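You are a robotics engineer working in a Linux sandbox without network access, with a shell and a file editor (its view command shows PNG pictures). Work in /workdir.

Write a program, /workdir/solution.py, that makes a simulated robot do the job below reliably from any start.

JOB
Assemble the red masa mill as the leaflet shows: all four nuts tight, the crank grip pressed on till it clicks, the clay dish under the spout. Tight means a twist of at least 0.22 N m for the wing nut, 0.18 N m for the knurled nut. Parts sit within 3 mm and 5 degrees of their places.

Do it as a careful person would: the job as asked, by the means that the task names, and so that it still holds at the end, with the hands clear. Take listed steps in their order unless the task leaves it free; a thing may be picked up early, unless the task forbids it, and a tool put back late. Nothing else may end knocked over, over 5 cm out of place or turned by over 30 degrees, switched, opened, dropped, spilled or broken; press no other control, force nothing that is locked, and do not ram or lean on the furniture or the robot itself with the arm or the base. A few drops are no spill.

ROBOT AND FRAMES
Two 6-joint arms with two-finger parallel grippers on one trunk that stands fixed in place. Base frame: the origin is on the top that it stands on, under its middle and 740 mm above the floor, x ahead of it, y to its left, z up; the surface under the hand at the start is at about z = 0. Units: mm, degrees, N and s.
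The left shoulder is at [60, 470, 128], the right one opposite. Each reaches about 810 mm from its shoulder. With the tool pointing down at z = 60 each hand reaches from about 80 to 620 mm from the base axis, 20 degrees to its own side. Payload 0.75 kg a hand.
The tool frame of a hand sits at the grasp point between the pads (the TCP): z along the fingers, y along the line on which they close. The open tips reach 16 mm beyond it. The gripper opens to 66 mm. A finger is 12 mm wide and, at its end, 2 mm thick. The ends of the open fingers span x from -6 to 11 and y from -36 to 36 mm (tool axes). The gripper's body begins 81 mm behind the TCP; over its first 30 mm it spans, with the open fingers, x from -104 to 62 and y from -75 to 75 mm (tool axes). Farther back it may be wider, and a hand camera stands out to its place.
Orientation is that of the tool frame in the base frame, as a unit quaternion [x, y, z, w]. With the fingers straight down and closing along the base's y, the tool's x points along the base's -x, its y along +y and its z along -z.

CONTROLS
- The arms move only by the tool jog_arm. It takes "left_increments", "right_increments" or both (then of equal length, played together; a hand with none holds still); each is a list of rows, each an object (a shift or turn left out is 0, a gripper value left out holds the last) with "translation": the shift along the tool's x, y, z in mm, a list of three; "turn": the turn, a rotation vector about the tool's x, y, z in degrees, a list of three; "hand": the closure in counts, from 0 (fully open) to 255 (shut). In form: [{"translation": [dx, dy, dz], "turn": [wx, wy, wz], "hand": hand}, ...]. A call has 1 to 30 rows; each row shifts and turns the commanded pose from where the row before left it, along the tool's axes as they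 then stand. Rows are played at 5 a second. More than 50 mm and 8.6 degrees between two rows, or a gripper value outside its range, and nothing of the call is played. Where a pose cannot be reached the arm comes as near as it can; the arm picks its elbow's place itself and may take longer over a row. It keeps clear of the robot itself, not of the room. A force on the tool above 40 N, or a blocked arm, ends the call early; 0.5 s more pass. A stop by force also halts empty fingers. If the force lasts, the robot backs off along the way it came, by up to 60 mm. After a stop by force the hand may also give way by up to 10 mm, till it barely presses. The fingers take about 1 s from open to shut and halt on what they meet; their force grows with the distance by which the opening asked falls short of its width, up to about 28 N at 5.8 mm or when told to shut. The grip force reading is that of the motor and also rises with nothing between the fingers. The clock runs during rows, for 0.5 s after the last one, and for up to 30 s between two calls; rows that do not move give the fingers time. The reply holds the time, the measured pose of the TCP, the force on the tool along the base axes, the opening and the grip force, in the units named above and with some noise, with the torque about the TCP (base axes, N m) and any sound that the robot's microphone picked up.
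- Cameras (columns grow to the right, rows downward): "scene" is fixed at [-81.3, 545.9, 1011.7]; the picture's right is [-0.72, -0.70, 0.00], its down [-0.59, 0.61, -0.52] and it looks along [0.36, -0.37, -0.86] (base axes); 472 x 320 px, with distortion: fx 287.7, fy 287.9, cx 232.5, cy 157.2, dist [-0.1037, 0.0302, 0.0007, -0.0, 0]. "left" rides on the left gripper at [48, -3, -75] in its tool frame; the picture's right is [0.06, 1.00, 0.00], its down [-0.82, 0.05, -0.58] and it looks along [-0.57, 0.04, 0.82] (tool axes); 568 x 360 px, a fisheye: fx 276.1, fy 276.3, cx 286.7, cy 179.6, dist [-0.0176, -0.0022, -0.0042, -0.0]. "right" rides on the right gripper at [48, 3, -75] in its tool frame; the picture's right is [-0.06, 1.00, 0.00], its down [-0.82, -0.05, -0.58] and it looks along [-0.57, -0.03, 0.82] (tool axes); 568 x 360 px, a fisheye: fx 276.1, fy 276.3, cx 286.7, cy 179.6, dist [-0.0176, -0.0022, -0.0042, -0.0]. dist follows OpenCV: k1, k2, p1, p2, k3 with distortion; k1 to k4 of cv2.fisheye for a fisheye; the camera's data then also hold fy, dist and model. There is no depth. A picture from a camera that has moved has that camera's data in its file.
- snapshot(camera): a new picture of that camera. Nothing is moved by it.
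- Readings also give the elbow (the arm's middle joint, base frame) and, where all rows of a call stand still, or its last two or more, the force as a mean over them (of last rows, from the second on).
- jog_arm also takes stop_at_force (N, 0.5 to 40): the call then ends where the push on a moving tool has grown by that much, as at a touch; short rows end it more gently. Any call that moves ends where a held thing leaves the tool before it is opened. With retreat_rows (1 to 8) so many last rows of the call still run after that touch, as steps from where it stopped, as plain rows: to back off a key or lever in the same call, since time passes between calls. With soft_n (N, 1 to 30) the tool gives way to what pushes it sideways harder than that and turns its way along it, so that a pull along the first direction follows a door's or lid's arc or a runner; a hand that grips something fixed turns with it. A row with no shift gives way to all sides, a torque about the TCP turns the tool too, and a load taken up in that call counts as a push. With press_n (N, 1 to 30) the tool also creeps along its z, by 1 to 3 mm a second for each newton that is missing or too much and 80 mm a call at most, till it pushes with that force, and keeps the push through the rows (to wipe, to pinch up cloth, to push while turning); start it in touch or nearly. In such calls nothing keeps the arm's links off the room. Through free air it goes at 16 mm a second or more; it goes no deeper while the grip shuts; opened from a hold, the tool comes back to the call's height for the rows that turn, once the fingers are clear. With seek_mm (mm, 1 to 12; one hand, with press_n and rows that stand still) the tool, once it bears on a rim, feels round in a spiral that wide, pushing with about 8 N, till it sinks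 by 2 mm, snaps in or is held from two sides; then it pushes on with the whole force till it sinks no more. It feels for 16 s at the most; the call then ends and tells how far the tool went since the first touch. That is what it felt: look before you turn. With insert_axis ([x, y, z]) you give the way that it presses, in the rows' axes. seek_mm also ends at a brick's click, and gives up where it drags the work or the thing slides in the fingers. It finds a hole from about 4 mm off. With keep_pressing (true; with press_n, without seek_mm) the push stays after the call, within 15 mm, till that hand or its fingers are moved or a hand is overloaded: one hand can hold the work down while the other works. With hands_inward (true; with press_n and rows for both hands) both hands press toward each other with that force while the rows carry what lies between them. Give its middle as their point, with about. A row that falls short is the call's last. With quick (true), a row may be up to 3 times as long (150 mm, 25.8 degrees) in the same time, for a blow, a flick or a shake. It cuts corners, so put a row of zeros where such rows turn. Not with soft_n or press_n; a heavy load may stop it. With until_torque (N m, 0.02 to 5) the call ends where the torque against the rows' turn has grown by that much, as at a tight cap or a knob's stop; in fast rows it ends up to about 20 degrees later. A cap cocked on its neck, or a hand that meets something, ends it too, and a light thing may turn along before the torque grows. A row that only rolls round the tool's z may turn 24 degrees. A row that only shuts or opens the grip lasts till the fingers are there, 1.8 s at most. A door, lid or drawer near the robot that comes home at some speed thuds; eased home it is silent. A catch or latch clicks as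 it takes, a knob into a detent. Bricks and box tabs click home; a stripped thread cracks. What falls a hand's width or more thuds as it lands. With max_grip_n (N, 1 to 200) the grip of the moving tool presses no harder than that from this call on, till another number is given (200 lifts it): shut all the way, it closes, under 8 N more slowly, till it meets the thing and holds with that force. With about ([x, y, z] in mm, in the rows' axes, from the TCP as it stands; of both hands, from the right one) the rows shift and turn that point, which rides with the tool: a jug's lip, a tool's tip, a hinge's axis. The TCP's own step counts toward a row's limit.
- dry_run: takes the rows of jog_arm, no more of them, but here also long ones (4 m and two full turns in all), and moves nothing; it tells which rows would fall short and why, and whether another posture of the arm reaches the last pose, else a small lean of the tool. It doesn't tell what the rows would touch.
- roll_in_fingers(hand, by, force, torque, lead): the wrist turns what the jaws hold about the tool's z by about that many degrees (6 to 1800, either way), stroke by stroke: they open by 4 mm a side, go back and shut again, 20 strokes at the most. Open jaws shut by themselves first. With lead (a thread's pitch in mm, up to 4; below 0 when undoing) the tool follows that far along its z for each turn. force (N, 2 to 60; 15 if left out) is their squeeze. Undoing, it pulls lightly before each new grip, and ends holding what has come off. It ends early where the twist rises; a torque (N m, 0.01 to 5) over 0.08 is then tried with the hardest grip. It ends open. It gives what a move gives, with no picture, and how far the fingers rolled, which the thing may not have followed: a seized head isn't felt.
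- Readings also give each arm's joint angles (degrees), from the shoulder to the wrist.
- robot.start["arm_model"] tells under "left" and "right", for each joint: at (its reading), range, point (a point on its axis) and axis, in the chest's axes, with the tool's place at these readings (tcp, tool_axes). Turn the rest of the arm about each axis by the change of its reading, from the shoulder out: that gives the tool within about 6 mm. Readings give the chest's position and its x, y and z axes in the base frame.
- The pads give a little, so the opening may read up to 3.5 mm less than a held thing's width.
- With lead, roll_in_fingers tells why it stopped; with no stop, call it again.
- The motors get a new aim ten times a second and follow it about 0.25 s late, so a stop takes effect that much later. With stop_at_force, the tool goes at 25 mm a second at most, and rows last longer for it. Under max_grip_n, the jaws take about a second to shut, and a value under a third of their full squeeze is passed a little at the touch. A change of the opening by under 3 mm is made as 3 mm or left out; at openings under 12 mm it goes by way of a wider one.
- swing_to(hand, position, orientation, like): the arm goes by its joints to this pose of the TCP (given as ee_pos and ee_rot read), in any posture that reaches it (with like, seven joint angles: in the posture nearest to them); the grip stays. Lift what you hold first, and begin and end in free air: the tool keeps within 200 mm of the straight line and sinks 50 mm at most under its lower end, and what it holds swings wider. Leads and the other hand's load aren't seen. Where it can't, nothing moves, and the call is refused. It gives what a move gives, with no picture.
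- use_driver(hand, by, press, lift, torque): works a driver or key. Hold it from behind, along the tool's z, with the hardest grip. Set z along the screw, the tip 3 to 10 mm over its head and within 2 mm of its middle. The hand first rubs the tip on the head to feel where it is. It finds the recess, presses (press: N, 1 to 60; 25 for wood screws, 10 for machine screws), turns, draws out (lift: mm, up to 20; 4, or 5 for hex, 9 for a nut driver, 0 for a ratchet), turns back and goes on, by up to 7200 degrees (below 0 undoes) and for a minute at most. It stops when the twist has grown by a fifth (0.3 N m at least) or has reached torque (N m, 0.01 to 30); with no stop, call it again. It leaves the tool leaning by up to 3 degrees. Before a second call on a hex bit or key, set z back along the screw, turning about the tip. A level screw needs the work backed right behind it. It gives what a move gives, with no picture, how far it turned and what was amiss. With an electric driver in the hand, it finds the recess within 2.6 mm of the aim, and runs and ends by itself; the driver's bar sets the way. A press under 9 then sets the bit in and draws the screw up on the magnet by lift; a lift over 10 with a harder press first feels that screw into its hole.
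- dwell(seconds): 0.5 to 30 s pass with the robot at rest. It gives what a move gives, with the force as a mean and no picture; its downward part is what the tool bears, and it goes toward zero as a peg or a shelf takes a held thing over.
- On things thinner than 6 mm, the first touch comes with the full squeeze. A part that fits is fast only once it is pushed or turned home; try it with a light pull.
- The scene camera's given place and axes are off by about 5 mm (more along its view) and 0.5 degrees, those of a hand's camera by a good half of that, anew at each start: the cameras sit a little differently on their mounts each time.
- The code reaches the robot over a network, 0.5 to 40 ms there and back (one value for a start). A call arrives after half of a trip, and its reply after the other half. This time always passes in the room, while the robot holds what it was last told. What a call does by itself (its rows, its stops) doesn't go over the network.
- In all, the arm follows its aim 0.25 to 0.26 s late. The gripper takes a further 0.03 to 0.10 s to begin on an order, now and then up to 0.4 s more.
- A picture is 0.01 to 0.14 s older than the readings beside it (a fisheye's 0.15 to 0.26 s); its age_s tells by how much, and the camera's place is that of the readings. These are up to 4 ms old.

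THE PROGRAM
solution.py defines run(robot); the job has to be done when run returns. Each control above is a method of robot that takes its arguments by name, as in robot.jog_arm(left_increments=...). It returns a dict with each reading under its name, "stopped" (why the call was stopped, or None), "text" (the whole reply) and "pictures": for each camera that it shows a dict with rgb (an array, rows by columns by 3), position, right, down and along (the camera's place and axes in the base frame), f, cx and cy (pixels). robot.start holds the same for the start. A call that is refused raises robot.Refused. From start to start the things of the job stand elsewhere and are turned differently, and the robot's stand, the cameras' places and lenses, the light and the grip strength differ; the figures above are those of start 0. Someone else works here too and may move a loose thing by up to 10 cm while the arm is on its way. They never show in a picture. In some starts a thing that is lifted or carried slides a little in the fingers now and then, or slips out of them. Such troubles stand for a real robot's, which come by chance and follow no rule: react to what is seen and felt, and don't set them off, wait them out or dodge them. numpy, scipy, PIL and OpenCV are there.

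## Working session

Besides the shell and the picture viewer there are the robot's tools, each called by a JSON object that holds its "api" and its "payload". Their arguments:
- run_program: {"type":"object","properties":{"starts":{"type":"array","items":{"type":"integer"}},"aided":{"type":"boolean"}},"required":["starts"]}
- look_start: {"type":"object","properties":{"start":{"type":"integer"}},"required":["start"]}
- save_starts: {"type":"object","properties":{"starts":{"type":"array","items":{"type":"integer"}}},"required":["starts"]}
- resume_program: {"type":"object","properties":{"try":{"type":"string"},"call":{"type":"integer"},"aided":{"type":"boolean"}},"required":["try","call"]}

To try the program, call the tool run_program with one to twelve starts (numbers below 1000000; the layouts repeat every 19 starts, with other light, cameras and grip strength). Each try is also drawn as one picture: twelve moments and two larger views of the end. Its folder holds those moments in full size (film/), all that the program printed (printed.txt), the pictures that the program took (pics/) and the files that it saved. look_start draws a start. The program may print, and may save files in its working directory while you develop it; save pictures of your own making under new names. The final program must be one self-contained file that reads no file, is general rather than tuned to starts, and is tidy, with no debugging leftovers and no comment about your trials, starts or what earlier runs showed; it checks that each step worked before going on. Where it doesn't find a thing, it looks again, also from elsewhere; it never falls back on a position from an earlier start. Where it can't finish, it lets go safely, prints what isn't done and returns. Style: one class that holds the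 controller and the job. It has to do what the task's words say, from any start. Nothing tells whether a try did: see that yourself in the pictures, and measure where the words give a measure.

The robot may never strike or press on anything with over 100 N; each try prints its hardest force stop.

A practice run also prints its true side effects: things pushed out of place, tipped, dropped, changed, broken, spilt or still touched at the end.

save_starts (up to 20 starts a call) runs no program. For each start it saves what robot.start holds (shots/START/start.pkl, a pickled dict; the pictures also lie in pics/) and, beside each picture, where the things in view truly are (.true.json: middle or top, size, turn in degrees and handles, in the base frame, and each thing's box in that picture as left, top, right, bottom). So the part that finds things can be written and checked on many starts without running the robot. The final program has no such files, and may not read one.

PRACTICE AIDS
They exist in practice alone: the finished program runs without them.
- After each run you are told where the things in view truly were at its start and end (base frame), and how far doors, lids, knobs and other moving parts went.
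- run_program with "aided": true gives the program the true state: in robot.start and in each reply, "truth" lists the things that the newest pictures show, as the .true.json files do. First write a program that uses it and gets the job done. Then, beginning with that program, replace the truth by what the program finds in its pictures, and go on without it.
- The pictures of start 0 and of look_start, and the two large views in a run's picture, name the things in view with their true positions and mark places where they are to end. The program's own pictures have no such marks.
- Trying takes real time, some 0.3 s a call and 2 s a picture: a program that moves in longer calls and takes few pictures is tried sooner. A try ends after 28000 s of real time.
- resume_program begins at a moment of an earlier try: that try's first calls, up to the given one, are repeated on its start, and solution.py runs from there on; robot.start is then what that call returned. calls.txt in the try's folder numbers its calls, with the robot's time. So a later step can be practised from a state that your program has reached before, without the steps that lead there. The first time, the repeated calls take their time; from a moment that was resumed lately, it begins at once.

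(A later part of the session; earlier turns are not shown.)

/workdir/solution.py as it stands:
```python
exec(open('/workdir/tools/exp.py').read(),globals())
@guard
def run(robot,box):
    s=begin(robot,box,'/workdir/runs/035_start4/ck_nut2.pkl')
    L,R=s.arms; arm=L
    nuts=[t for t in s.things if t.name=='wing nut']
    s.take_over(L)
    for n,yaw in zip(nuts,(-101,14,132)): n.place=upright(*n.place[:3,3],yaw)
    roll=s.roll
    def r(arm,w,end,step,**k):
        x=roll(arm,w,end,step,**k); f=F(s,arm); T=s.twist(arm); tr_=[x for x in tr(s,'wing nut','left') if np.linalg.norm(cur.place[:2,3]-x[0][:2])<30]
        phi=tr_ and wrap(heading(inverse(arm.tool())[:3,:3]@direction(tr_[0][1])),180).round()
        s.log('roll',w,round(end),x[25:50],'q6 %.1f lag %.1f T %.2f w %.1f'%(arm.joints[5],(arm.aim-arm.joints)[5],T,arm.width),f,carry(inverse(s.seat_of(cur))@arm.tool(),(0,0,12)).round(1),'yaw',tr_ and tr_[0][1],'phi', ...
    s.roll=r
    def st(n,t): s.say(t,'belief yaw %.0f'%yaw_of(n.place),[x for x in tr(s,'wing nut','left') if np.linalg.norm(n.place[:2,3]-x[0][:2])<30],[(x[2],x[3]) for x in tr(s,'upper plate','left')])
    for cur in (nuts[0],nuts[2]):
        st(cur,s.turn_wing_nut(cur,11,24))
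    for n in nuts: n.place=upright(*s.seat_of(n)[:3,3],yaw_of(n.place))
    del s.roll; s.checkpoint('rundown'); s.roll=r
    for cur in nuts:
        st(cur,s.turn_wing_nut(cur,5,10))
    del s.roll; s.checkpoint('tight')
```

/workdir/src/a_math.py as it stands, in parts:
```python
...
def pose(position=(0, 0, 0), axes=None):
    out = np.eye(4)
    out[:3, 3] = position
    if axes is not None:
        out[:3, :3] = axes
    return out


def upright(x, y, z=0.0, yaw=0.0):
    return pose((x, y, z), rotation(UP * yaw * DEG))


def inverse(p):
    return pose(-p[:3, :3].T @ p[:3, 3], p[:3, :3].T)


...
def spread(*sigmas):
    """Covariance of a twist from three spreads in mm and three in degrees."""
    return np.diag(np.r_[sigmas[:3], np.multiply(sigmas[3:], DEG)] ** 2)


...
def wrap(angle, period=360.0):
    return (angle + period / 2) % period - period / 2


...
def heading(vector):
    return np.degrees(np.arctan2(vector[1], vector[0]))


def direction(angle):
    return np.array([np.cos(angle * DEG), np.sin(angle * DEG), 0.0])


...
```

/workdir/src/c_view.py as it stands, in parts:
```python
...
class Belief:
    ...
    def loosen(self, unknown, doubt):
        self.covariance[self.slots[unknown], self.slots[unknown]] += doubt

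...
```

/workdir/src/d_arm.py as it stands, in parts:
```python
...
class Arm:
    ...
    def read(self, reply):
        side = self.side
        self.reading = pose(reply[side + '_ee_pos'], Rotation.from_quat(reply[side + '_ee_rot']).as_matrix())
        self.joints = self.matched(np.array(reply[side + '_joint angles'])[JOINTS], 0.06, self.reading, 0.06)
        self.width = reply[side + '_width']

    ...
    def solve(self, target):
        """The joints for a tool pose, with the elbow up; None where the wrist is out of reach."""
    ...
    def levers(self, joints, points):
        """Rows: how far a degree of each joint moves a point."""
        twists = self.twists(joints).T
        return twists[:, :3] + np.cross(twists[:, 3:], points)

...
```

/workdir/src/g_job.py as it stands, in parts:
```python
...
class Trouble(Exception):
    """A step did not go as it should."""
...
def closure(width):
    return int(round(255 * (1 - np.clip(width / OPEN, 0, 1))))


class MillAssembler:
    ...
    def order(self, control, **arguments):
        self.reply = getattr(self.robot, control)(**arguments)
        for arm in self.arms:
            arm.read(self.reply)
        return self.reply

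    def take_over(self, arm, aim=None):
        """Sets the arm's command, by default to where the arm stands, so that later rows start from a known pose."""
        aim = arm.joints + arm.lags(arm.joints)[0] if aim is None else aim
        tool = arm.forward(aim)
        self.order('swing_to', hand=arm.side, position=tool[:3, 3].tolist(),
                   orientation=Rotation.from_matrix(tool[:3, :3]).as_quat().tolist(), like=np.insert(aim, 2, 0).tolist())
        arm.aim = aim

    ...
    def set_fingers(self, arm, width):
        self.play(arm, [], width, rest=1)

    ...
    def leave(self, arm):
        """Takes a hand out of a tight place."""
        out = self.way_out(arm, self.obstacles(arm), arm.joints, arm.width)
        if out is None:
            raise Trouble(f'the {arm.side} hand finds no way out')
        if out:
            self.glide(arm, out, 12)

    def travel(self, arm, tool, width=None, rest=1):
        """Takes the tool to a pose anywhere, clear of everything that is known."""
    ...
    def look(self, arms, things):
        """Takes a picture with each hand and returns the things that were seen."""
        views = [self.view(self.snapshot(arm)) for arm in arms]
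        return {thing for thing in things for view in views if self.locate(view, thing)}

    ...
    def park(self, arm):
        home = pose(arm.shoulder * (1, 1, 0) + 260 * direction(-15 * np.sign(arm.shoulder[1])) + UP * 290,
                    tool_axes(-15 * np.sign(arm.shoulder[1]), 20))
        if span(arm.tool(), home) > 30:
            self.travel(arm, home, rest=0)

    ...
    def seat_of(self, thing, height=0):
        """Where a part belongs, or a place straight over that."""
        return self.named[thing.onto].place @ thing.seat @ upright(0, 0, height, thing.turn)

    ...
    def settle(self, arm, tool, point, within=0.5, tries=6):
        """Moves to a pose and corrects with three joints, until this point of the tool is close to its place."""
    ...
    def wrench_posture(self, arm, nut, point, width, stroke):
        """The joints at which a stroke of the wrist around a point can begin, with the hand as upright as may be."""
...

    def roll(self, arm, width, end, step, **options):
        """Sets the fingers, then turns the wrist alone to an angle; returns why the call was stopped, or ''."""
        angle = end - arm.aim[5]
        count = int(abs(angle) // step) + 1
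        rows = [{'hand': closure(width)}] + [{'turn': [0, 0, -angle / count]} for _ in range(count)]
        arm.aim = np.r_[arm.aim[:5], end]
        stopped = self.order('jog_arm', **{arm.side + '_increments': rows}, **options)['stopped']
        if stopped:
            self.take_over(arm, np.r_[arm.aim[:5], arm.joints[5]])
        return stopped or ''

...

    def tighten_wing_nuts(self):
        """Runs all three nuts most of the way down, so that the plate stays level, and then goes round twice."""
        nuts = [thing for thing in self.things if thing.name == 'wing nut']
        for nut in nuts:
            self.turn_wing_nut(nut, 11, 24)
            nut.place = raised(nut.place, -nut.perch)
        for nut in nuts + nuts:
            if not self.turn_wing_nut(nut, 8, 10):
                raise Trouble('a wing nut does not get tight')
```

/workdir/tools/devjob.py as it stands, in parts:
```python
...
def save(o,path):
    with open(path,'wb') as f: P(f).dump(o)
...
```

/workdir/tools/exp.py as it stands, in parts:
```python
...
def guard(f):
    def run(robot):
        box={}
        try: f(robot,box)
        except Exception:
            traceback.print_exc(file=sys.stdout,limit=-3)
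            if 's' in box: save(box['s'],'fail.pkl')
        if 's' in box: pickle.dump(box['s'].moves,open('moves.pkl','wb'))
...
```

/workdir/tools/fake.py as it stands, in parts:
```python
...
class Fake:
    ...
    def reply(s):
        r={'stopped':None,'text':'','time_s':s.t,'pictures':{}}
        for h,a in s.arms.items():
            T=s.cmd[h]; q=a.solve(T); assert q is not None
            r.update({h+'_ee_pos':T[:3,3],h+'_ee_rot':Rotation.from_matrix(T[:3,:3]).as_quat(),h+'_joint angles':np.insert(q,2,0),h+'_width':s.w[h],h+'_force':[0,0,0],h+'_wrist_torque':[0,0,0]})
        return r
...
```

{"api": "resume_program", "payload": {"try": "035_start4", "call": 525, "aided": true}}

```text
start 4: the program crashed; ended at 1155 s after 308 calls; force stops 4, the hardest at 49 N; side effects: none; picture: runs/038_start4/film.png
truly, at the start (base frame, mm): bronze bush middle [342.0, -54.0, 11.0], turned -79.0 degrees; mill spindle middle [166.0, -300.0, 98.0], turned -64.0 degrees; masa wiper middle [247.0, 170.0, 9.0], turned -13.0 degrees; grinding plate middle [284.0, 328.0, 12.0], turned -93.0 degrees; corn hopper middle [456.0, 579.0, 35.0], turned -81.0 degrees; feed worm middle [304.0, -121.0, 17.0], turned -96.0 degrees; ring gasket middle [243.0, 505.0, 16.0], turned -89.0 degrees; upper plate middle [452.0, 352.0, 15.0], turned -90.0 degrees; bearing bridge middle [616.0, -201.0, 7.0], turned -98.0 degrees; nylon bush middle [363.0, -104.0, 12.0], turned -92.0 degrees; mill crank middle [490.0, -90.0, 15.0], turned -96.0 degrees; crank washer middle [144.0, -256.0, 39.0], turned -64.0 degrees; clay dish middle [340.0, -288.0, 19.0], turned -94.0 degrees; wing nut middle [187.0, -24.0, 10.0], turned -51.0 degrees; wing nut middle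 [130.0, -29.0, 10.0], turned -34.0 degrees; wing nut middle [226.0, -111.0, 10.0], turned -18.0 degrees
truly, at the end (base frame, mm): mill spindle middle [395.0, 90.0, 140.0], turned 120.0 degrees; corn hopper middle [456.0, 579.0, 35.0], turned -81.0 degrees; feed worm middle [395.0, 90.0, 122.0], turned -61.0 degrees; upper plate middle [389.0, 80.0, 109.0], turned 150.0 degrees; bearing bridge middle [616.0, -201.0, 7.0], turned -98.0 degrees; nylon bush middle [363.0, -104.0, 12.0], turned -92.0 degrees; mill crank middle [490.0, -90.0, 15.0], turned -96.0 degrees; crank washer middle [144.0, -254.0, 39.0], turned -64.0 degrees; clay dish middle [340.0, -288.0, 19.0], turned -94.0 degrees; wing nut middle [351.0, 165.0, 113.0], turned 169.0 degrees; wing nut middle [351.0, 15.0, 114.0], turned -15.0 degrees; wing nut middle [482.0, 90.0, 113.0], turned -152.0 degrees; knurled nut middle [226.0, 73.0, 9.0], turned -86.0 degrees; crank grip middle [302.0, 1.0, 21.0], turned -106.0 degrees; leaflet middle [644.0, 350.0, 133.0], turned -90.0 degrees; spindle block middle [156.0, -279.0, 19.0], turned -64.0 degrees
[77 900s] False belief yaw 109 [([482.0, 90.0, 114.0], 117.0, 0, [105.0, 124.0])] [(0, [94.0, 124.0])]
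[130 980s] False belief yaw -20 [([351.0, 15.0, 114.0], -15.0, 0, [105.0, 124.0])] [(0, [94.0, 124.0])]
[130 980s] checkpoint rundown call 130 cpu 10 real 224
[159 1041s] False belief yaw 76 [([482.0, 90.0, 113.0], -154.0, 0, [104.0, 123.0])] [(0, [94.0, 125.0])]
Traceback (most recent call last):
  File "/workdir/src/g_job.py", line 835, in turn_wing_nut
    self.set_fingers(arm, 42)
    ~~~~~~~~~~~~~~~~^^^^^^^^^
  File "/workdir/src/g_job.py", line 132, in set_fingers
    self.play(arm, [], width, rest=1)
    ~~~~~~~~~^^^^^^^^^^^^^^^^^^^^^^^^
  File "/workdir/src/g_job.py", line 93, in play
    raise Trouble(f"the {arm.side} arm stopped: {reply['stopped'] or 'out of reach'}")
<run_path>.Trouble: the left arm stopped: stopped in row 1 (left hand): the force on the tool passed its limit at 48 N (the readings are from after the stop); the commanded pose is now the measured one
Traceback (most recent call last):
  File "<string>", line 9, in run
  File "solution.py", line 21, in run
    st(cur,s.turn_wing_nut(cur,5,10))
           ~~~~~~~~~~~~~~~^^^^^^^^^^
  File "/workdir/src/g_job.py", line 835, in turn_wing_nut
    self.set_fingers(arm, 42)
    ~~~~~~~~~~~~~~~~^^^^^^^^^
  File "/workdir/src/g_job.py", line 132, in set_fingers
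    self.play(arm, [], width, rest=1)
    ~~~~~~~~~^^^^^^^^^^^^^^^^^^^^^^^^
  File "/workdir/src/g_job.py", line 93, in play
    raise Trouble(f"the {arm.side} arm stopped: {reply['stopped'] or 'out of reach'}")
<run_path>.Trouble: the left arm stopped: stopped in row 1 (left hand): the force on the tool passed its limit at 48 N (the readings are from after the stop); the commanded pose is now the measured one

During handling of the above exception, another exception occurred:

Traceback (most recent call last):
  File "<string>", line 12, in run
  File "<string>", line 25, in save
AttributeError: Can't get local object 'run.<locals>.r'
```

```bash
cd /workdir; grep "roll" runs/038_start4/log.txt | cut -c1-170 | sed 's/  */ /g' | head -100
```

```text
[8 817s] roll 42 116 q6 116.7 lag -0.3 T 0.04 w 41.6 [-5.4 3.3 -1.3] [-3. -0.4 8.3] yaw -101.0 phi -0.0
[11 820s] roll 18 -65 nd): the held thing left q6 -22.7 lag -0.1 T 0.02 w 18.5 [1.4 0. 5.9] [-2.1 0.1 7.9] yaw 143.0 phi -24.0
[13 822s] roll 18 -65 q6 -64.6 lag -0.4 T 0.01 w 18.2 [-0.7 1.1 0.1] [-3. 0.5 7.4] yaw 110.0 phi -33.0
[15 825s] roll 42 146 q6 145.4 lag 0.9 T -0.02 w 41.6 [ 1.2 -0.8 0.9] [-1.9 -0. 5.5] yaw 110.0 phi -3.0
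[18 829s] roll 18 -65 nd): the held thing left q6 -9.4 lag -0.1 T -0.01 w 17.5 [-1.8 3.5 1. ] [-1.2 1.3 7.8] yaw -18.0 phi -29.0
[20 830s] roll 18 -65 q6 -64.5 lag -0.5 T 0.05 w 17.1 [2. 0.6 6.9] [-3.2 0.8 7.2] yaw -66.0 phi -37.0
[22 833s] roll 42 146 q6 145.7 lag 0.7 T 0.00 w 42.3 [ 0.8 -1.6 2.5] [-2.6 0.4 5.6] yaw -66.0 phi -6.0
[25 838s] roll 18 -65 nd): the held thing left q6 -12.6 lag -0.1 T 0.01 w 17.1 [-2.1 3.3 0. ] [-1.1 1.3 7.4] yaw 159.0 phi -29.0
[27 839s] roll 18 -65 q6 -64.5 lag -0.5 T 0.02 w 17.1 [-4.1 2.9 1.5] [-2.7 1.3 7.4] yaw 115.0 phi -38.0
[29 842s] roll 42 146 q6 145.7 lag 0.8 T -0.01 w 42.3 [ 1.9 -1. 1. ] [-2.5 -0.4 7.7] yaw 115.0 phi -8.0
[32 846s] roll 18 -65 nd): the held thing left q6 -10.5 lag -0.0 T 0.05 w 17.5 [-1.5 1.8 4.7] [-1.2 1. 7.4] yaw -20.0 phi -28.0
[34 847s] roll 18 -65 q6 -64.2 lag -0.8 T 0.04 w 17.5 [-7.3 5.5 -1.8] [-2.4 1.1 8. ] yaw -64.0 phi -38.0
[36 850s] roll 42 147 q6 146.0 lag 0.8 T -0.01 w 42.3 [ 0.8 -1.8 1.9] [-2.4 -0.1 6.3] yaw -64.0 phi -8.0
[38 854s] roll 18 -65 q6 -64.7 lag -0.3 T 0.06 w 16.8 [-4.9 4.9 -1. ] [-3. 0.9 7.3] yaw 114.0 phi -37.0
[40 857s] roll 42 146 q6 145.6 lag 0.6 T 0.03 w 41.6 [-2.8 3.1 -0.5] [-2.1 -0.1 7.4] yaw 114.0 phi -7.0
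[43 861s] roll 18 -65 nd): the held thing left q6 -12.0 lag 0.0 T 0.03 w 17.8 [1.2 0.6 2.8] [-1.7 0.1 7.7] yaw -19.0 phi -31.0
[45 862s] roll 18 -65 q6 -64.7 lag -0.3 T 0.02 w 18.2 [-2.7 4.1 -0.1] [-2.8 1.2 7.6] yaw -63.0 phi -40.0
[47 865s] roll 42 146 q6 145.6 lag 0.7 T 0.01 w 42.0 [ 0.2 -0.1 0.4] [-1.9 -0.3 6.1] yaw -63.0 phi -10.0
[50 869s] roll 18 -65 nd): the held thing left q6 -19.9 lag -0.1 T -0.01 w 18.2 [ 2.3 -1. 1.3] [-2.3 -0.4 8.8] yaw 148.0 phi -26.0
[52 870s] roll 18 -65 q6 -64.6 lag -0.4 T 0.04 w 18.5 [1.4 0.6 2. ] [-3.4 0.5 8.5] yaw 117.0 phi -40.0
[54 873s] roll 42 146 q6 145.6 lag 0.7 T 0.01 w 41.6 [ 2.4 -2.2 2.5] [-2.3 0.4 6.2] yaw 117.0 phi -10.0
[56 877s] roll 18 -65 q6 -64.3 lag -0.7 T 0.06 w 17.1 [-3.9 2.5 0.6] [-2.7 1.2 7.6] yaw -64.0 phi -39.0
[58 879s] roll 42 147 q6 146.1 lag 0.5 T -0.01 w 42.3 [ 1.1 -2. 1.1] [-2.6 0.1 6.5] yaw -65.0 phi -7.0
[60 882s] roll 18 -65 q6 -64.2 lag -0.8 T 0.08 w 17.8 [ 1.9 -0.3 10.1] [-3.1 1. 7. ] yaw 117.0 phi -39.0
[62 885s] roll 42 147 q6 146.3 lag 0.5 T -0.00 w 42.0 [ 1.9 -1.5 1.4] [-2.5 0.2 5.5] yaw 117.0 phi -9.0
[65 889s] roll 18 -65 nd): the held thing left q6 1.5 lag -0.3 T 0.04 w 16.4 [-0.4 3.1 1.8] [-0.4 0.9 7.3] yaw -18.0 phi -18.0
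[67 890s] roll 18 -65 q6 -64.1 lag -0.9 T 0.06 w 16.8 [ 0.6 -0.2 5.3] [-2.8 1.1 7.2] yaw -65.0 phi -37.0
[69 893s] roll 42 147 q6 145.9 lag 0.9 T 0.01 w 41.6 [-1.3 0.7 -0.7] [-1.2 -0.2 4.9] yaw -66.0 phi -6.0
[71 896s] roll 18 -65 q6 -64.4 lag -0.6 T 0.02 w 18.2 [-0.2 0.5 1.9] [-3.1 0.8 7.9] yaw 117.0 phi -40.0
[73 898s] roll 18 -40 q6 -40.4 lag 0.4 T -0.02 w 18.2 [-1.6 3.2 -0.2] [-1.8 -1.7 7.1] yaw 117.0 phi -15.0
[82 914s] roll 42 16 q6 16.3 lag -0.4 T 0.04 w 42.0 [-1.1 2.2 -0.6] [ 0.1 -0. 7.7] yaw 132.0 phi 0.0
[84 916s] roll 18 -165 q6 -163.9 lag -1.1 T 0.08 w 18.2 [ 2.5 -4.2 8.6] [0.9 1.1 8.5] yaw -13.0 phi -36.0
[86 919s] roll 42 45 q6 43.8 lag 0.7 T -0.01 w 42.3 [ 0.9 -1.1 2. ] [-0.3 2. 8.1] yaw -13.0 phi -8.0
[88 922s] roll 18 -165 q6 -164.2 lag -0.8 T 0.02 w 18.5 [-1.3 1.9 3.1] [-0.4 1.7 8.7] yaw 170.0 phi -39.0
[90 925s] roll 42 44 q6 43.3 lag 1.0 T 0.05 w 41.6 [0.2 0.3 0.4] [-0.3 0.8 8.3] yaw 170.0 phi -11.0
[92 928s] roll 18 -165 q6 -164.0 lag -1.0 T 0.03 w 17.8 [0.6 0. 1.6] [0.5 1.1 9.1] yaw -14.0 phi -35.0
[94 931s] roll 42 45 q6 43.6 lag 0.9 T -0.04 w 41.6 [-0.1 0.3 1.8] [-0.1 -0.1 8.1] yaw -14.0 phi -7.0
[96 934s] roll 18 -165 q6 -164.2 lag -0.8 T 0.06 w 16.8 [-1.7 1.1 0.5] [-0.4 0.5 8.6] yaw 165.0 phi -34.0
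[98 937s] roll 42 44 q6 43.6 lag 0.8 T -0.02 w 41.6 [-1.3 2.4 -0.5] [-0.2 1.3 8. ] yaw 164.0 phi -5.0
[100 940s] roll 18 -165 q6 -164.2 lag -0.8 T 0.06 w 18.2 [ 1.1 -2.8 6.3] [0.3 1.3 8.9] yaw -12.0 phi -37.0
[102 942s] roll 42 44 q6 43.4 lag 0.9 T -0.02 w 42.3 [-0.2 0. 0.1] [-0. 1.8 8. ] yaw -12.0 phi -9.0
[104 946s] roll 18 -165 q6 -164.2 lag -0.8 T 0.08 w 18.5 [-0.9 4.5 -0.1] [-0.5 1.2 8.9] yaw 169.0 phi -38.0
[106 948s] roll 42 44 q6 43.5 lag 0.8 T -0.04 w 41.6 [0. 0.7 0.4] [-0.3 0.5 6.8] yaw 169.0 phi -10.0
[108 952s] roll 18 -165 q6 -164.0 lag -1.0 T 0.11 w 16.4 [-0.2 -1.2 6.7] [0.7 0.5 8.3] yaw -19.0 phi -30.0
[110 955s] roll 42 44 q6 44.0 lag 0.4 T -0.00 w 41.6 [-0.8 2.1 -0.5] [-0.9 1.3 7.4] yaw -19.0 phi -1.0
[112 958s] roll 18 -165 q6 -165.0 lag -0.0 T 0.00 w 18.5 [ 0. -0.5 5.5] [-0.5 0.6 8.7] yaw 154.0 phi -23.0
[114 961s] roll 42 43 q6 43.1 lag 0.4 T -0.04 w 41.6 [-0.7 1. 1.1] [-0.5 1.4 7.9] yaw 154.0 phi 5.0
[116 964s] roll 18 -165 q6 -164.6 lag -0.4 T 0.05 w 17.1 [-2.4 3.2 -0.9] [-1.6 0.3 8.7] yaw -17.0 phi -32.0
[118 968s] roll 42 44 q6 43.2 lag 0.6 T 0.03 w 42.0 [-2.2 3.7 -0.7] [-0.5 0.9 7.8] yaw -17.0 phi -4.0
[120 971s] roll 18 -165 q6 -164.9 lag -0.1 T 0.02 w 17.8 [-0.5 0.4 2.9] [-0. 0.7 8.6] yaw 160.0 phi -29.0
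[122 974s] roll 42 44 q6 42.6 lag 0.9 T 0.02 w 41.6 [-4.1 4.2 -1.4] [-1.2 1.7 7.5] yaw 160.0 phi -2.0
[124 977s] roll 18 -165 q6 -163.9 lag -1.1 T 0.07 w 18.2 [ 0.1 -3.6 6.9] [-0.1 0.6 8.7] yaw -14.0 phi -34.0
[126 978s] roll 18 -140 q6 -140.7 lag 0.7 T -0.01 w 17.8 [-0.6 -2.1 1.5] [-0.8 -0.2 7.8] yaw -15.0 phi -10.0
[136 1000s] roll 42 -32 q6 -31.3 lag -0.6 T 0.00 w 41.6 [ 3.8 -3.6 1.6] [-0.1 0.6 18.3] yaw 117.0 phi -8.0
[138 1003s] roll 18 -95 q6 -94.6 lag -0.4 T 0.05 w 17.8 [ 5. -4.2 3.2] [-0.7 1.7 16.8] yaw 91.0 phi -45.0
[140 1006s] roll 42 115 q6 114.6 lag 0.8 T 0.02 w 42.0 [ 3. -3.1 1.3] [-1.2 0.8 19.1] yaw 91.0 phi -16.0
[142 1012s] roll 18 -95 q6 -94.4 lag -0.6 T 0.05 w 18.5 [-3.4 2. -0.1] [-0.5 1.7 18.6] yaw -88.0 phi -46.0
[144 1014s] roll 42 116 q6 114.9 lag 0.7 T -0.04 w 41.3 [-2.8 2.6 -2.6] [-0.8 1.1 19.1] yaw -88.0 phi -16.0
[146 1022s] roll 18 -95 q6 -94.3 lag -0.7 T -0.01 w 19.2 [ 1. -1.8 0.9] [ 1. 1. 26.3] yaw -154.0 phi 21.0
[148 1025s] roll 42 116 q6 115.0 lag 0.6 T 0.05 w 42.3 [ 3.8 -2.5 1.1] [-0.2 0.1 24.5] yaw -154.0 phi 50.0
[150 1030s] roll 18 -95 q6 -94.6 lag -0.4 T 0.04 w 18.2 [-1.4 1.8 -0.4] [ 0. 1.5 26.9] yaw -154.0 phi 21.0
[152 1033s] roll 42 115 q6 114.7 lag 0.6 T -0.01 w 42.3 [ 2.7 -1.8 1. ] [-0.5 1. 24. ] yaw -154.0 phi 50.0
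[154 1038s] roll 18 -95 q6 -94.6 lag -0.4 T 0.00 w 18.2 [ 3.4 -2.1 1.7] [ 0.1 1. 24.9] yaw -154.0 phi 21.0
[156 1040s] roll 18 -70 q6 -70.5 lag 0.5 T 0.05 w 18.2 [-3.4 3.5 -1.5] [ 0.1 1.2 24.7] yaw -154.0 phi 45.0
[164 1058s] roll 42 70 q6 69.7 lag 0.3 T 0.03 w 42.3 [-0.7 0.3 0.9] [ 1.3 -0.4 11.1] yaw 14.0 phi -5.0
[167 1066s] roll 18 -145 and): the torque grew by q6 -103.9 lag -0.3 T 0.01 w 18.2 [-4. 4.5 7.4] [ 3. 1.1 14.1] yaw -126.0 phi -38.0
[169 1067s] roll 18 -108 q6 -107.5 lag -0.6 T 0.14 w 19.2 [-4.3 6. 11. ] [ 3.4 0.8 14. ] yaw -126.0 phi -42.0
[171 1068s] roll 18 -112 q6 -111.0 lag -1.1 T 0.24 w 19.9 [-3.7 6.1 11.8] [ 3.9 0.4 14.4] yaw -126.0 phi -45.0
[173 1069s] roll 18 -116 q6 -114.9 lag -1.3 T 0.12 w 19.6 [0.9 4.1 4.9] [ 5.5 -0.6 13.7] yaw -126.0 phi -49.0
[175 1070s] roll 18 -120 q6 -119.0 lag -1.2 T 0.13 w 19.9 [2. 3.5 5.1] [ 5.9 -1.1 13.7] yaw -127.0 phi -53.0
[177 1071s] roll 18 -124 q6 -123.2 lag -1.0 T 0.14 w 19.9 [2. 4.3 6.4] [ 6.5 -2. 13.8] yaw -127.0 phi -57.0
[179 1072s] roll 18 -128 q6 -127.2 lag -1.0 T 0.21 w 19.9 [6.1 1.3 6.2] [ 7. -2.4 14. ] yaw -127.0 phi -61.0
[181 1073s] roll 18 -132 q6 -131.1 lag -1.0 T 0.21 w 19.9 [6. 0. 5.2] [ 7.3 -3.5 14.3] yaw -127.0 phi -64.0
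[183 1074s] roll 18 -136 q6 -135.0 lag -1.2 T 0.22 w 19.6 [7.7 0.2 5.4] [ 7.5 -4.4 14.9] yaw -128.0 phi -67.0
[185 1075s] roll 18 -140 q6 -139.0 lag -1.2 T 0.17 w 18.9 [ 7.5 -0.6 5.6] [ 7.8 -5.3 15.1] yaw -128.0 phi -71.0
[187 1076s] roll 18 -144 q6 -143.5 lag -0.7 T 0.07 w 18.2 [ 9. -0.8 4.8] [ 7.9 -6. 15.7] yaw -128.0 phi -76.0
[189 1079s] roll 42 70 q6 68.8 lag 0.8 T -0.00 w 42.3 [ 0.8 -0.3 1.4] [ 1.1 0.2 10.9] yaw -128.0 phi -44.0
[192 1082s] roll 18 -145 nd): the torque grew by t q6 49.7 lag -0.5 T 0.14 w 19.2 [ 0.6 -2.6 -0.1] [-1. -1.1 11.1] yaw -146.0 phi -45.0
[194 1083s] roll 18 45 q6 47.0 lag -1.8 T 0.37 w 19.9 [ 1.2 -5.8 0.9] [-1.2 -1. 11.2] yaw -146.0 phi -48.0
[196 1084s] roll 18 41 q6 43.2 lag -2.0 T 0.39 w 19.9 [-0.3 -2.3 0.8] [-1.4 -1.1 11. ] yaw -149.0 phi -49.0
[198 1085s] roll 18 37 q6 39.1 lag -1.9 T 0.44 w 20.3 [-0.6 -3.3 1.6] [-1.5 -0.9 10.9] yaw -152.0 phi -50.0
[200 1086s] roll 18 33 q6 34.6 lag -1.3 T 0.25 w 20.3 [-1.9 -2.1 -0.2] [-2.2 0.1 10.2] yaw -153.0 phi -54.0
[202 1087s] roll 18 29 q6 30.0 lag -0.8 T 0.24 w 20.6 [-3.9 0. 0.9] [-2.2 1. 9.7] yaw -154.0 phi -57.0
[204 1088s] roll 18 25 q6 26.8 lag -1.6 T 0.26 w 20.6 [-6.6 2.2 3.5] [-2.3 1.5 9.3] yaw -154.0 phi -60.0
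[206 1089s] roll 18 21 q6 22.3 lag -1.1 T 0.20 w 20.6 [-7.4 0.6 0.6] [-2.3 2.4 8.8] yaw -154.0 phi -65.0
[208 1090s] roll 18 17 q6 18.5 lag -1.3 T 0.24 w 21.0 [-7.4 1.7 1.8] [-2.3 3.2 8.4] yaw -155.0 phi -67.0
[210 1091s] roll 18 13 q6 14.8 lag -1.6 T 0.32 w 21.0 [-8.8 4.6 1.5] [-2.1 3.8 8.1] yaw -155.0 phi -71.0
[212 1092s] roll 18 9 q6 10.7 lag -1.5 T 0.34 w 20.6 [-11.7 6. 2.8] [-1.6 4.3 7.6] yaw -155.0 phi -75.0
[214 1093s] roll 18 5 q6 6.4 lag -1.2 T 0.27 w 20.6 [-10.9 6.6 0.7] [-0.8 5.4 7.1] yaw -155.0 phi -79.0
[216 1094s] roll 18 1 q6 2.2 lag -1.0 T 0.21 w 20.3 [-12.7 10.6 4.7] [-0.1 5.8 6.5] yaw -155.0 phi -83.0
[218 1095s] roll 18 -3 q6 -2.0 lag -0.8 T 0.23 w 19.6 [-13.7 11.1 3.4] [1. 6.7 6.1] yaw -155.0 phi -88.0
[220 1096s] roll 18 -7 q6 -5.2 lag -1.5 T 0.39 w 19.2 [-15.1 14.3 5.2] [1.7 7.3 5.6] yaw -156.0 phi -90.0
[223 1098s] roll 18 -11 nd): the held thing left q6 -9.8 lag -0.0 T 0.03 w 17.8 [-10.8 10.3 3.4] [3.2 7.2 5.1] yaw -157.0 phi 87.0
[225 1100s] roll 18 -14 q6 -12.4 lag -1.4 T 0.25 w 17.8 [-12.4 13.1 7.2] [3.5 7. 5. ] yaw -160.0 phi 87.0
[227 1100s] roll 18 -18 q6 -16.5 lag -1.3 T 0.27 w 18.5 [-13.4 14.1 7.6] [4. 7.1 4.8] yaw -164.0 phi 87.0
[229 1102s] roll 18 -22 q6 -20.6 lag -1.2 T 0.27 w 18.9 [-10.8 12.9 1.8] [4.5 7. 4.8] yaw -170.0 phi 90.0
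[231 1103s] roll 18 -26 q6 -24.9 lag -0.9 T 0.25 w 18.9 [-10.9 12.4 4.7] [4.9 6.9 4.7] yaw -175.0 phi -89.0
[233 1104s] roll 18 -30 q6 -28.8 lag -1.1 T 0.17 w 18.2 [-11. 13.4 3. ] [6. 6.7 5. ] yaw -178.0 phi 90.0
[235 1104s] roll 18 -34 q6 -33.2 lag -0.7 T 0.13 w 17.5 [-10.2 14.1 9.1] [7.1 5.9 5.2] yaw -180.0 phi 88.0
[237 1106s] roll 18 -38 q6 -37.2 lag -0.6 T 0.16 w 17.1 [-9.3 13. 6.6] [8. 5.7 5.2] yaw 177.0 phi 87.0
```

```bash
cd /workdir
python3 - <<'E'
s=open('src/g_job.py').read()
i=s.index("    def roll(self, arm, width, end"); j=s.index("    def tighten_wing_nuts")
s=s[:i]+'''    def roll(self, arm, width, end, step, shift=(0, 0, 0), **options):
        """Sets the fingers, then turns the wrist to an angle; returns why the call was stopped, or ''."""
        aim = np.r_[arm.aim[:5], end]
        aim[:3] += np.linalg.solve(arm.levers(arm.joints, arm.tool()[:3, 3])[:3].T, shift)
        first = self.rows(arm, [np.r_[aim[:5], arm.aim[5]]])[0]
        count = int(abs(end - arm.aim[5]) // step) + 1
        rows = [dict(first, hand=closure(width))] + [{'turn': [0, 0, (arm.aim[5] - end) / count]}] * count
        stopped = self.order('jog_arm', **{arm.side + '_increments': rows}, **options)['stopped'] or ''
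        arm.aim = aim
        if 'force' in stopped:
            self.take_over(arm)
            raise Trouble(f'the {arm.side} hand met something as it turned')
        if stopped:
            self.take_over(arm, np.r_[aim[:5], arm.joints[5]])
        return stopped

    def twist(self, arm):
        """The torque with which the hand turns clockwise about its own axis."""
        return np.dot(self.reply[arm.side + '_wrist_torque'], -arm.tool()[:3, 2])

    def stroke(self, arm, end, step, torque):
        """Grips and turns clockwise to an angle of the wrist; True if it comes to rest against this torque before."""
        careful = 0
        for _ in range(40):
            if careful:
                self.roll(arm, 0, max(arm.aim[5] - 4, end), 5)
                careful -= self.twist(arm) < torque / 2
            elif self.roll(arm, 0, end, step, until_torque=0.7 * torque):
                careful = 4
            if self.twist(arm) >= torque or arm.aim[5] < end + 1:
                break
        return self.twist(arm) >= torque

    def turn_wing_nut(self, nut, strokes, step):
        """Turns a wing nut by its hub, half a turn a stroke; True once it is tight."""
        arm, point = self.left, self.seat_of(nut, 11)[:3, 3]
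        self.park(self.right)
        posture = self.wrench_posture(arm, nut, point, 42, 200)
        first, last = posture[5], posture[5] - 190
        tool = arm.tool(posture)
        self.travel(arm, tool @ pose((0, 0, -26)), 42, rest=2)
        self.belief.loosen((arm, 'bias'), spread(0.3, 0.3, 0.3, 0.05, 0.05, 0.05))
        self.look([arm], [self.mill])
        self.settle(arm, tool, (0, 0, 12), 0.8, 10)
        self.take_over(arm)
        for _ in range(strokes):
            wings = heading(inverse(tool)[:3, :3] @ nut.place[:3, 0])
            self.roll(arm, 42, first - max(wrap(wings - 80, 180) + 80, 0), 24)
            tight = self.stroke(arm, last, step, 0.45)
            nut.place = upright(*nut.place[:3, 3], heading(arm.tool()[:3, :3] @ direction(-40 * np.clip(self.twist(arm), 0, 0.5))))
            if self.twist(arm) > 0.2:
                self.roll(arm, 0, arm.joints[5] + 3, 5)
            if tight:
                break
        self.set_fingers(arm, 42)
        self.leave(arm)
        return tight

'''+s[j:]
open('src/g_job.py','w').write(s)
s=open('tools/exp.py').read()
s=s.replace("            if 's' in box: save(box['s'],'fail.pkl')","            if 's' in box: vars(box['s']).pop('roll',0); save(box['s'],'fail.pkl')").replace("limit=-3","limit=-2")
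open('tools/exp.py','w').write(s)
E
sed -i 's/for cur in (nuts\[0\],nuts\[2\]):/for cur in (nuts[0],):/; s/^    for cur in nuts:/    for cur in (nuts[1],nuts[0]):/' solution.py
```

```text
(no output)
```

{"api": "resume_program", "payload": {"try": "035_start4", "call": 525, "aided": true}}

```text
start 4: the program ran to its end; ended at 962 s after 123 calls; force stops 1, the hardest at 45 N; side effects: mill wing nut0 is still touched; picture: runs/039_start4/film.png
truly, at the start (base frame, mm): bronze bush middle [342.0, -54.0, 11.0], turned -79.0 degrees; mill spindle middle [166.0, -300.0, 98.0], turned -64.0 degrees; masa wiper middle [247.0, 170.0, 9.0], turned -13.0 degrees; grinding plate middle [284.0, 328.0, 12.0], turned -93.0 degrees; corn hopper middle [456.0, 579.0, 35.0], turned -81.0 degrees; feed worm middle [304.0, -121.0, 17.0], turned -96.0 degrees; ring gasket middle [243.0, 505.0, 16.0], turned -89.0 degrees; upper plate middle [452.0, 352.0, 15.0], turned -90.0 degrees; bearing bridge middle [616.0, -201.0, 7.0], turned -98.0 degrees; nylon bush middle [363.0, -104.0, 12.0], turned -92.0 degrees; mill crank middle [490.0, -90.0, 15.0], turned -96.0 degrees; crank washer middle [144.0, -256.0, 39.0], turned -64.0 degrees; clay dish middle [340.0, -288.0, 19.0], turned -94.0 degrees; wing nut middle [187.0, -24.0, 10.0], turned -51.0 degrees; wing nut middle [130.0, -29.0, 10.0], turned -34.0 degrees; wing nut middle [226.0, -111.0, 10.0], turned -18.0 degrees
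truly, at the end (base frame, mm): mill spindle middle [395.0, 90.0, 140.0], turned 120.0 degrees; grinding plate middle [395.0, 90.0, 93.0], turned -147.0 degrees; corn hopper middle [456.0, 579.0, 35.0], turned -81.0 degrees; feed worm middle [395.0, 90.0, 122.0], turned -61.0 degrees; ring gasket middle [396.0, 91.0, 92.0], turned 161.0 degrees; upper plate middle [389.0, 80.0, 110.0], turned 150.0 degrees; bearing bridge middle [616.0, -201.0, 7.0], turned -98.0 degrees; nylon bush middle [363.0, -104.0, 12.0], turned -92.0 degrees; mill crank middle [490.0, -90.0, 15.0], turned -96.0 degrees; crank washer middle [144.0, -254.0, 39.0], turned -64.0 degrees; clay dish middle [340.0, -288.0, 19.0], turned -94.0 degrees; wing nut middle [351.0, 166.0, 113.0], turned 156.0 degrees; wing nut middle [351.0, 15.0, 119.0], turned 132.0 degrees; wing nut middle [482.0, 90.0, 115.0], turned -67.0 degrees; knurled nut middle [226.0, 73.0, 9.0], turned -86.0 degrees; crank grip middle [302.0, 1.0, 21.0], turned -106.0 degrees
[75 898s] False belief yaw 83 [([482.0, 90.0, 115.0], -67.0, 0, [105.0, 124.0])] [(0, [94.0, 124.0])]
[75 898s] checkpoint rundown call 75 cpu 4 real 207
Traceback (most recent call last):
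  File "solution.py", line 11, in r
    x=roll(arm,w,end,step,**k); f=F(s,arm); T=s.twist(arm); tr_=[x for x in tr(s,'wing nut','left') if np.linalg.norm(cur.place[:2,3]-x[0][:2])<30]
  File "/workdir/src/g_job.py", line 800, in roll
    raise Trouble(f'the {arm.side} hand met something as it turned')
<run_path>.Trouble: the left hand met something as it turned
```

```bash
cd /workdir; grep "roll" runs/039_start4/log.txt | cut -c1-170 | sed 's/  */ /g' | head -70
```

```text
[12 821s] roll 42 116 q6 117.1 lag -0.6 T -0.01 w 41.6 [ 2. -1. 0.] [-2.2 -1.2 12. ] yaw -101.0 phi 0.0
[14 824s] roll 0 -60 q6 -59.4 lag -0.6 T -0.02 w 2.8 [-6.1 10.3 0. ] [ 9.3 1.5 11.1] yaw 82.0 phi 2.0
[16 827s] roll 42 122 q6 121.3 lag 0.3 T -0.01 w 42.0 [ 0.3 0.3 -0.7] [-1.4 -1. 13.8] yaw 84.0 phi -0.0
[18 831s] roll 0 -60 q6 -59.5 lag -0.5 T -0.05 w 3.1 [-7.7 12.8 -0.6] [ 8.7 1.6 14.3] yaw -98.0 phi 1.0
[20 834s] roll 42 121 q6 120.5 lag 0.8 T 0.04 w 42.0 [-2.9 2.7 -0.4] [-1.1 -0.8 15.6] yaw -99.0 phi 2.0
[22 837s] roll 0 -60 q6 -59.4 lag -0.6 T -0.08 w 3.1 [-6.4 11.1 1.8] [ 8.8 1.4 15.8] yaw 82.0 phi 2.0
[24 840s] roll 42 122 q6 120.9 lag 0.6 T 0.02 w 42.0 [ 0.4 0.3 -0.3] [-0.8 -0.9 16.6] yaw 82.0 phi 1.0
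[26 844s] roll 0 -60 q6 -59.5 lag -0.5 T -0.08 w 3.1 [-11.8 15.2 1.2] [ 8.9 1.6 17.6] yaw -98.0 phi 1.0
[28 846s] roll 42 121 q6 120.5 lag 0.8 T 0.02 w 42.0 [-5.1 3.9 -2.3] [-0.8 -1.1 19.6] yaw -98.0 phi 1.0
[30 850s] roll 0 -60 q6 -59.3 lag -0.7 T 0.07 w 2.8 [0.3 1. 6.8] [ 0.6 0.2 23.1] yaw 82.0 phi 1.0
[32 852s] roll 42 124 q6 123.5 lag 0.3 T 0.03 w 41.6 [-4.4 3.4 -1.9] [-1.2 -0.9 22. ] yaw 82.0 phi 4.0
[35 856s] roll 0 -60 nd): the held thing left q6 -54.5 lag 0.1 T -0.02 w 0.0 [-5.4 3.6 -1.4] [-2.6 0.9 21.3] yaw -47.0 phi -46.0
[37 857s] roll 0 -58 q6 -58.1 lag -0.3 T 0.00 w 0.0 [-0.5 1.2 0.8] [-3.1 0.9 22.8] yaw -47.0 phi -49.0
[39 858s] roll 0 -60 q6 -59.5 lag -0.5 T -0.00 w 0.0 [ 2.4 -1.8 0.6] [-3.2 0.5 22.5] yaw -47.0 phi -51.0
[41 861s] roll 42 120 q6 119.9 lag 0.6 T -0.03 w 42.3 [ 0.9 -1.3 0.6] [-1.6 -1. 20.3] yaw -11.0 phi -87.0
[44 865s] roll 0 -60 nd): the held thing left q6 18.3 lag -0.0 T 0.03 w 0.0 [ 1.5 -2.1 12. ] [-8.6 1.8 26.5] yaw -133.0 phi -66.0
[46 866s] roll 0 14 q6 14.7 lag -0.4 T 0.02 w 0.0 [-6.2 3.3 -0.3] [-6.9 1.1 26.2] yaw -133.0 phi -70.0
[48 867s] roll 0 10 q6 10.6 lag -0.4 T -0.02 w 0.0 [ 1.3 -0.8 1.6] [-5. 0.1 25.9] yaw -133.0 phi -73.0
[50 868s] roll 0 6 q6 6.4 lag -0.2 T 0.01 w 0.0 [ 0.2 -0.8 0.5] [-4.2 -0.4 24.8] yaw -133.0 phi -78.0
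[52 868s] roll 0 2 q6 2.6 lag -0.4 T 0.01 w 0.0 [-5.8 4.1 -2.3] [-4.1 0.3 23.2] yaw -133.0 phi -81.0
[54 870s] roll 0 -60 q6 -59.5 lag -0.5 T 0.00 w 0.0 [ 1.7 -1. 2.3] [-3.8 1. 22.2] yaw -133.0 phi 36.0
[56 873s] roll 42 121 q6 119.8 lag 0.8 T 0.00 w 41.6 [-2.8 2.2 -1.2] [-1.6 -1. 17.9] yaw -130.0 phi 33.0
[58 876s] roll 0 -60 q6 -59.1 lag -0.9 T 0.05 w 2.8 [-2. 4.1 3.3] [ 0.4 -0.2 21.6] yaw 81.0 phi 2.0
[60 879s] roll 42 123 q6 122.6 lag 0.7 T -0.00 w 41.6 [0.7 0.2 1.4] [-1.2 -0.8 17.9] yaw 80.0 phi 5.0
[62 882s] roll 0 -60 q6 -59.3 lag -0.7 T 0.03 w 2.8 [-2.3 3.3 3.7] [-0.3 -0.2 21.1] yaw -99.0 phi 2.0
[64 885s] roll 42 122 q6 121.2 lag 1.0 T 0.03 w 41.6 [ 0.6 -0.1 0.4] [-1.4 -1. 20.2] yaw -99.0 phi 3.0
[66 888s] roll 0 -60 q6 -59.6 lag -0.4 T 0.03 w 2.8 [-5.7 6.3 1.4] [ 0.6 0.2 22.1] yaw 82.0 phi 1.0
[68 891s] roll 42 122 q6 121.2 lag 0.8 T -0.01 w 41.6 [-1.7 1.1 -0.8] [-1.6 -1.1 20.8] yaw 82.0 phi 1.0
[71 895s] roll 0 -60 nd): the held thing left q6 -59.6 lag 0.0 T -0.02 w 0.0 [ 3.5 -3. 1.9] [-2.9 0. 19. ] yaw -68.0 phi -30.0
[85 919s] roll 42 -105 q6 -104.4 lag -0.8 T 0.01 w 42.3 [ 1.5 -1.6 1.2] [ 1.3 -1.8 11.1] yaw 14.0 phi 0.0
[87 921s] roll 0 -140 q6 -139.3 lag -0.7 T 0.09 w 13.3 [ 0. -1.2 0.4] [ 0.5 -1.2 11. ] yaw -13.0 phi -6.0
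[89 924s] roll 42 44 q6 43.1 lag 1.0 T 0.01 w 42.3 [ 0.6 -0.3 0. ] [ 1.7 0. 10.8] yaw -13.0 phi -3.0
[91 929s] roll 0 -140 q6 -139.1 lag -0.9 T 0.17 w 12.2 [-3.3 1.2 4.5] [ 0.4 -0. 14.4] yaw -175.0 phi -25.0
[93 932s] roll 42 48 q6 47.4 lag 1.0 T -0.01 w 42.0 [-0.7 -1. 1.7] [ 0.9 0.2 14.4] yaw -175.0 phi -18.0
[96 936s] roll 0 -140 nd): the torque grew by t q6 2.8 lag -0.2 T 0.05 w 0.0 [-2.1 -4.8 4.5] [-4.4 -0.8 18.6] yaw 156.0 phi -32.0
[98 937s] roll 0 -1 q6 -0.7 lag -0.6 T 0.04 w 0.0 [-1.8 -5.4 1.5] [-4.9 -0.7 18.5] yaw 156.0 phi -36.0
[100 938s] roll 0 -5 q6 -5.0 lag -0.3 T 0.02 w 0.0 [-0.7 -6.2 2.4] [-5.6 -0.5 18.4] yaw 156.0 phi -40.0
[102 939s] roll 0 -9 q6 -8.7 lag -0.6 T 0.09 w 0.0 [-1.3 -5.7 4.1] [-6. -0.4 18.3] yaw 156.0 phi -44.0
[104 940s] roll 0 -13 q6 -12.8 lag -0.5 T 0.04 w 0.0 [-2.6 -6. 4.6] [-6.4 -0.2 18.1] yaw 156.0 phi -48.0
[106 944s] roll 0 -140 q6 -139.5 lag -0.5 T 0.03 w 0.0 [0.1 3.4 4. ] [ 3.8 -3.3 18.1] yaw 156.0 phi 6.0
[108 947s] roll 42 41 q6 40.6 lag 0.8 T -0.00 w 42.3 [-1.2 1.1 0. ] [ 2.7 2.7 14.6] yaw 155.0 phi 7.0
[111 951s] roll 0 -140 nd): the held thing left q6 -17.0 lag 0.0 T 0.01 w 0.0 [-4.3 -3.2 3.2] [-6.9 0.2 18.7] yaw 157.0 phi -54.0
[113 952s] roll 0 -21 q6 -20.4 lag -0.6 T 0.07 w 0.0 [-4.4 -5.9 2.3] [-7.1 0.2 18.7] yaw 157.0 phi -57.0
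[115 953s] roll 0 -25 q6 -24.3 lag -0.7 T 0.08 w 0.0 [-4.9 -5.8 1.7] [-7.5 0.4 18.6] yaw 157.0 phi -61.0
[117 954s] roll 0 -29 q6 -28.0 lag -1.0 T 0.12 w 0.0 [-4.3 -6.2 2.8] [-8. 0.5 18.4] yaw 157.0 phi -65.0
[119 955s] roll 0 -33 q6 -32.5 lag -0.5 T 0.02 w 0.0 [-5.4 -6.4 3.9] [-8.5 0.7 18.2] yaw 157.0 phi -69.0
[121 958s] roll 0 -140 q6 -139.2 lag -0.8 T 0.06 w 0.0 [0.7 2.5 5.7] [ 4.1 -3.2 17.9] yaw 157.0 phi 5.0
```

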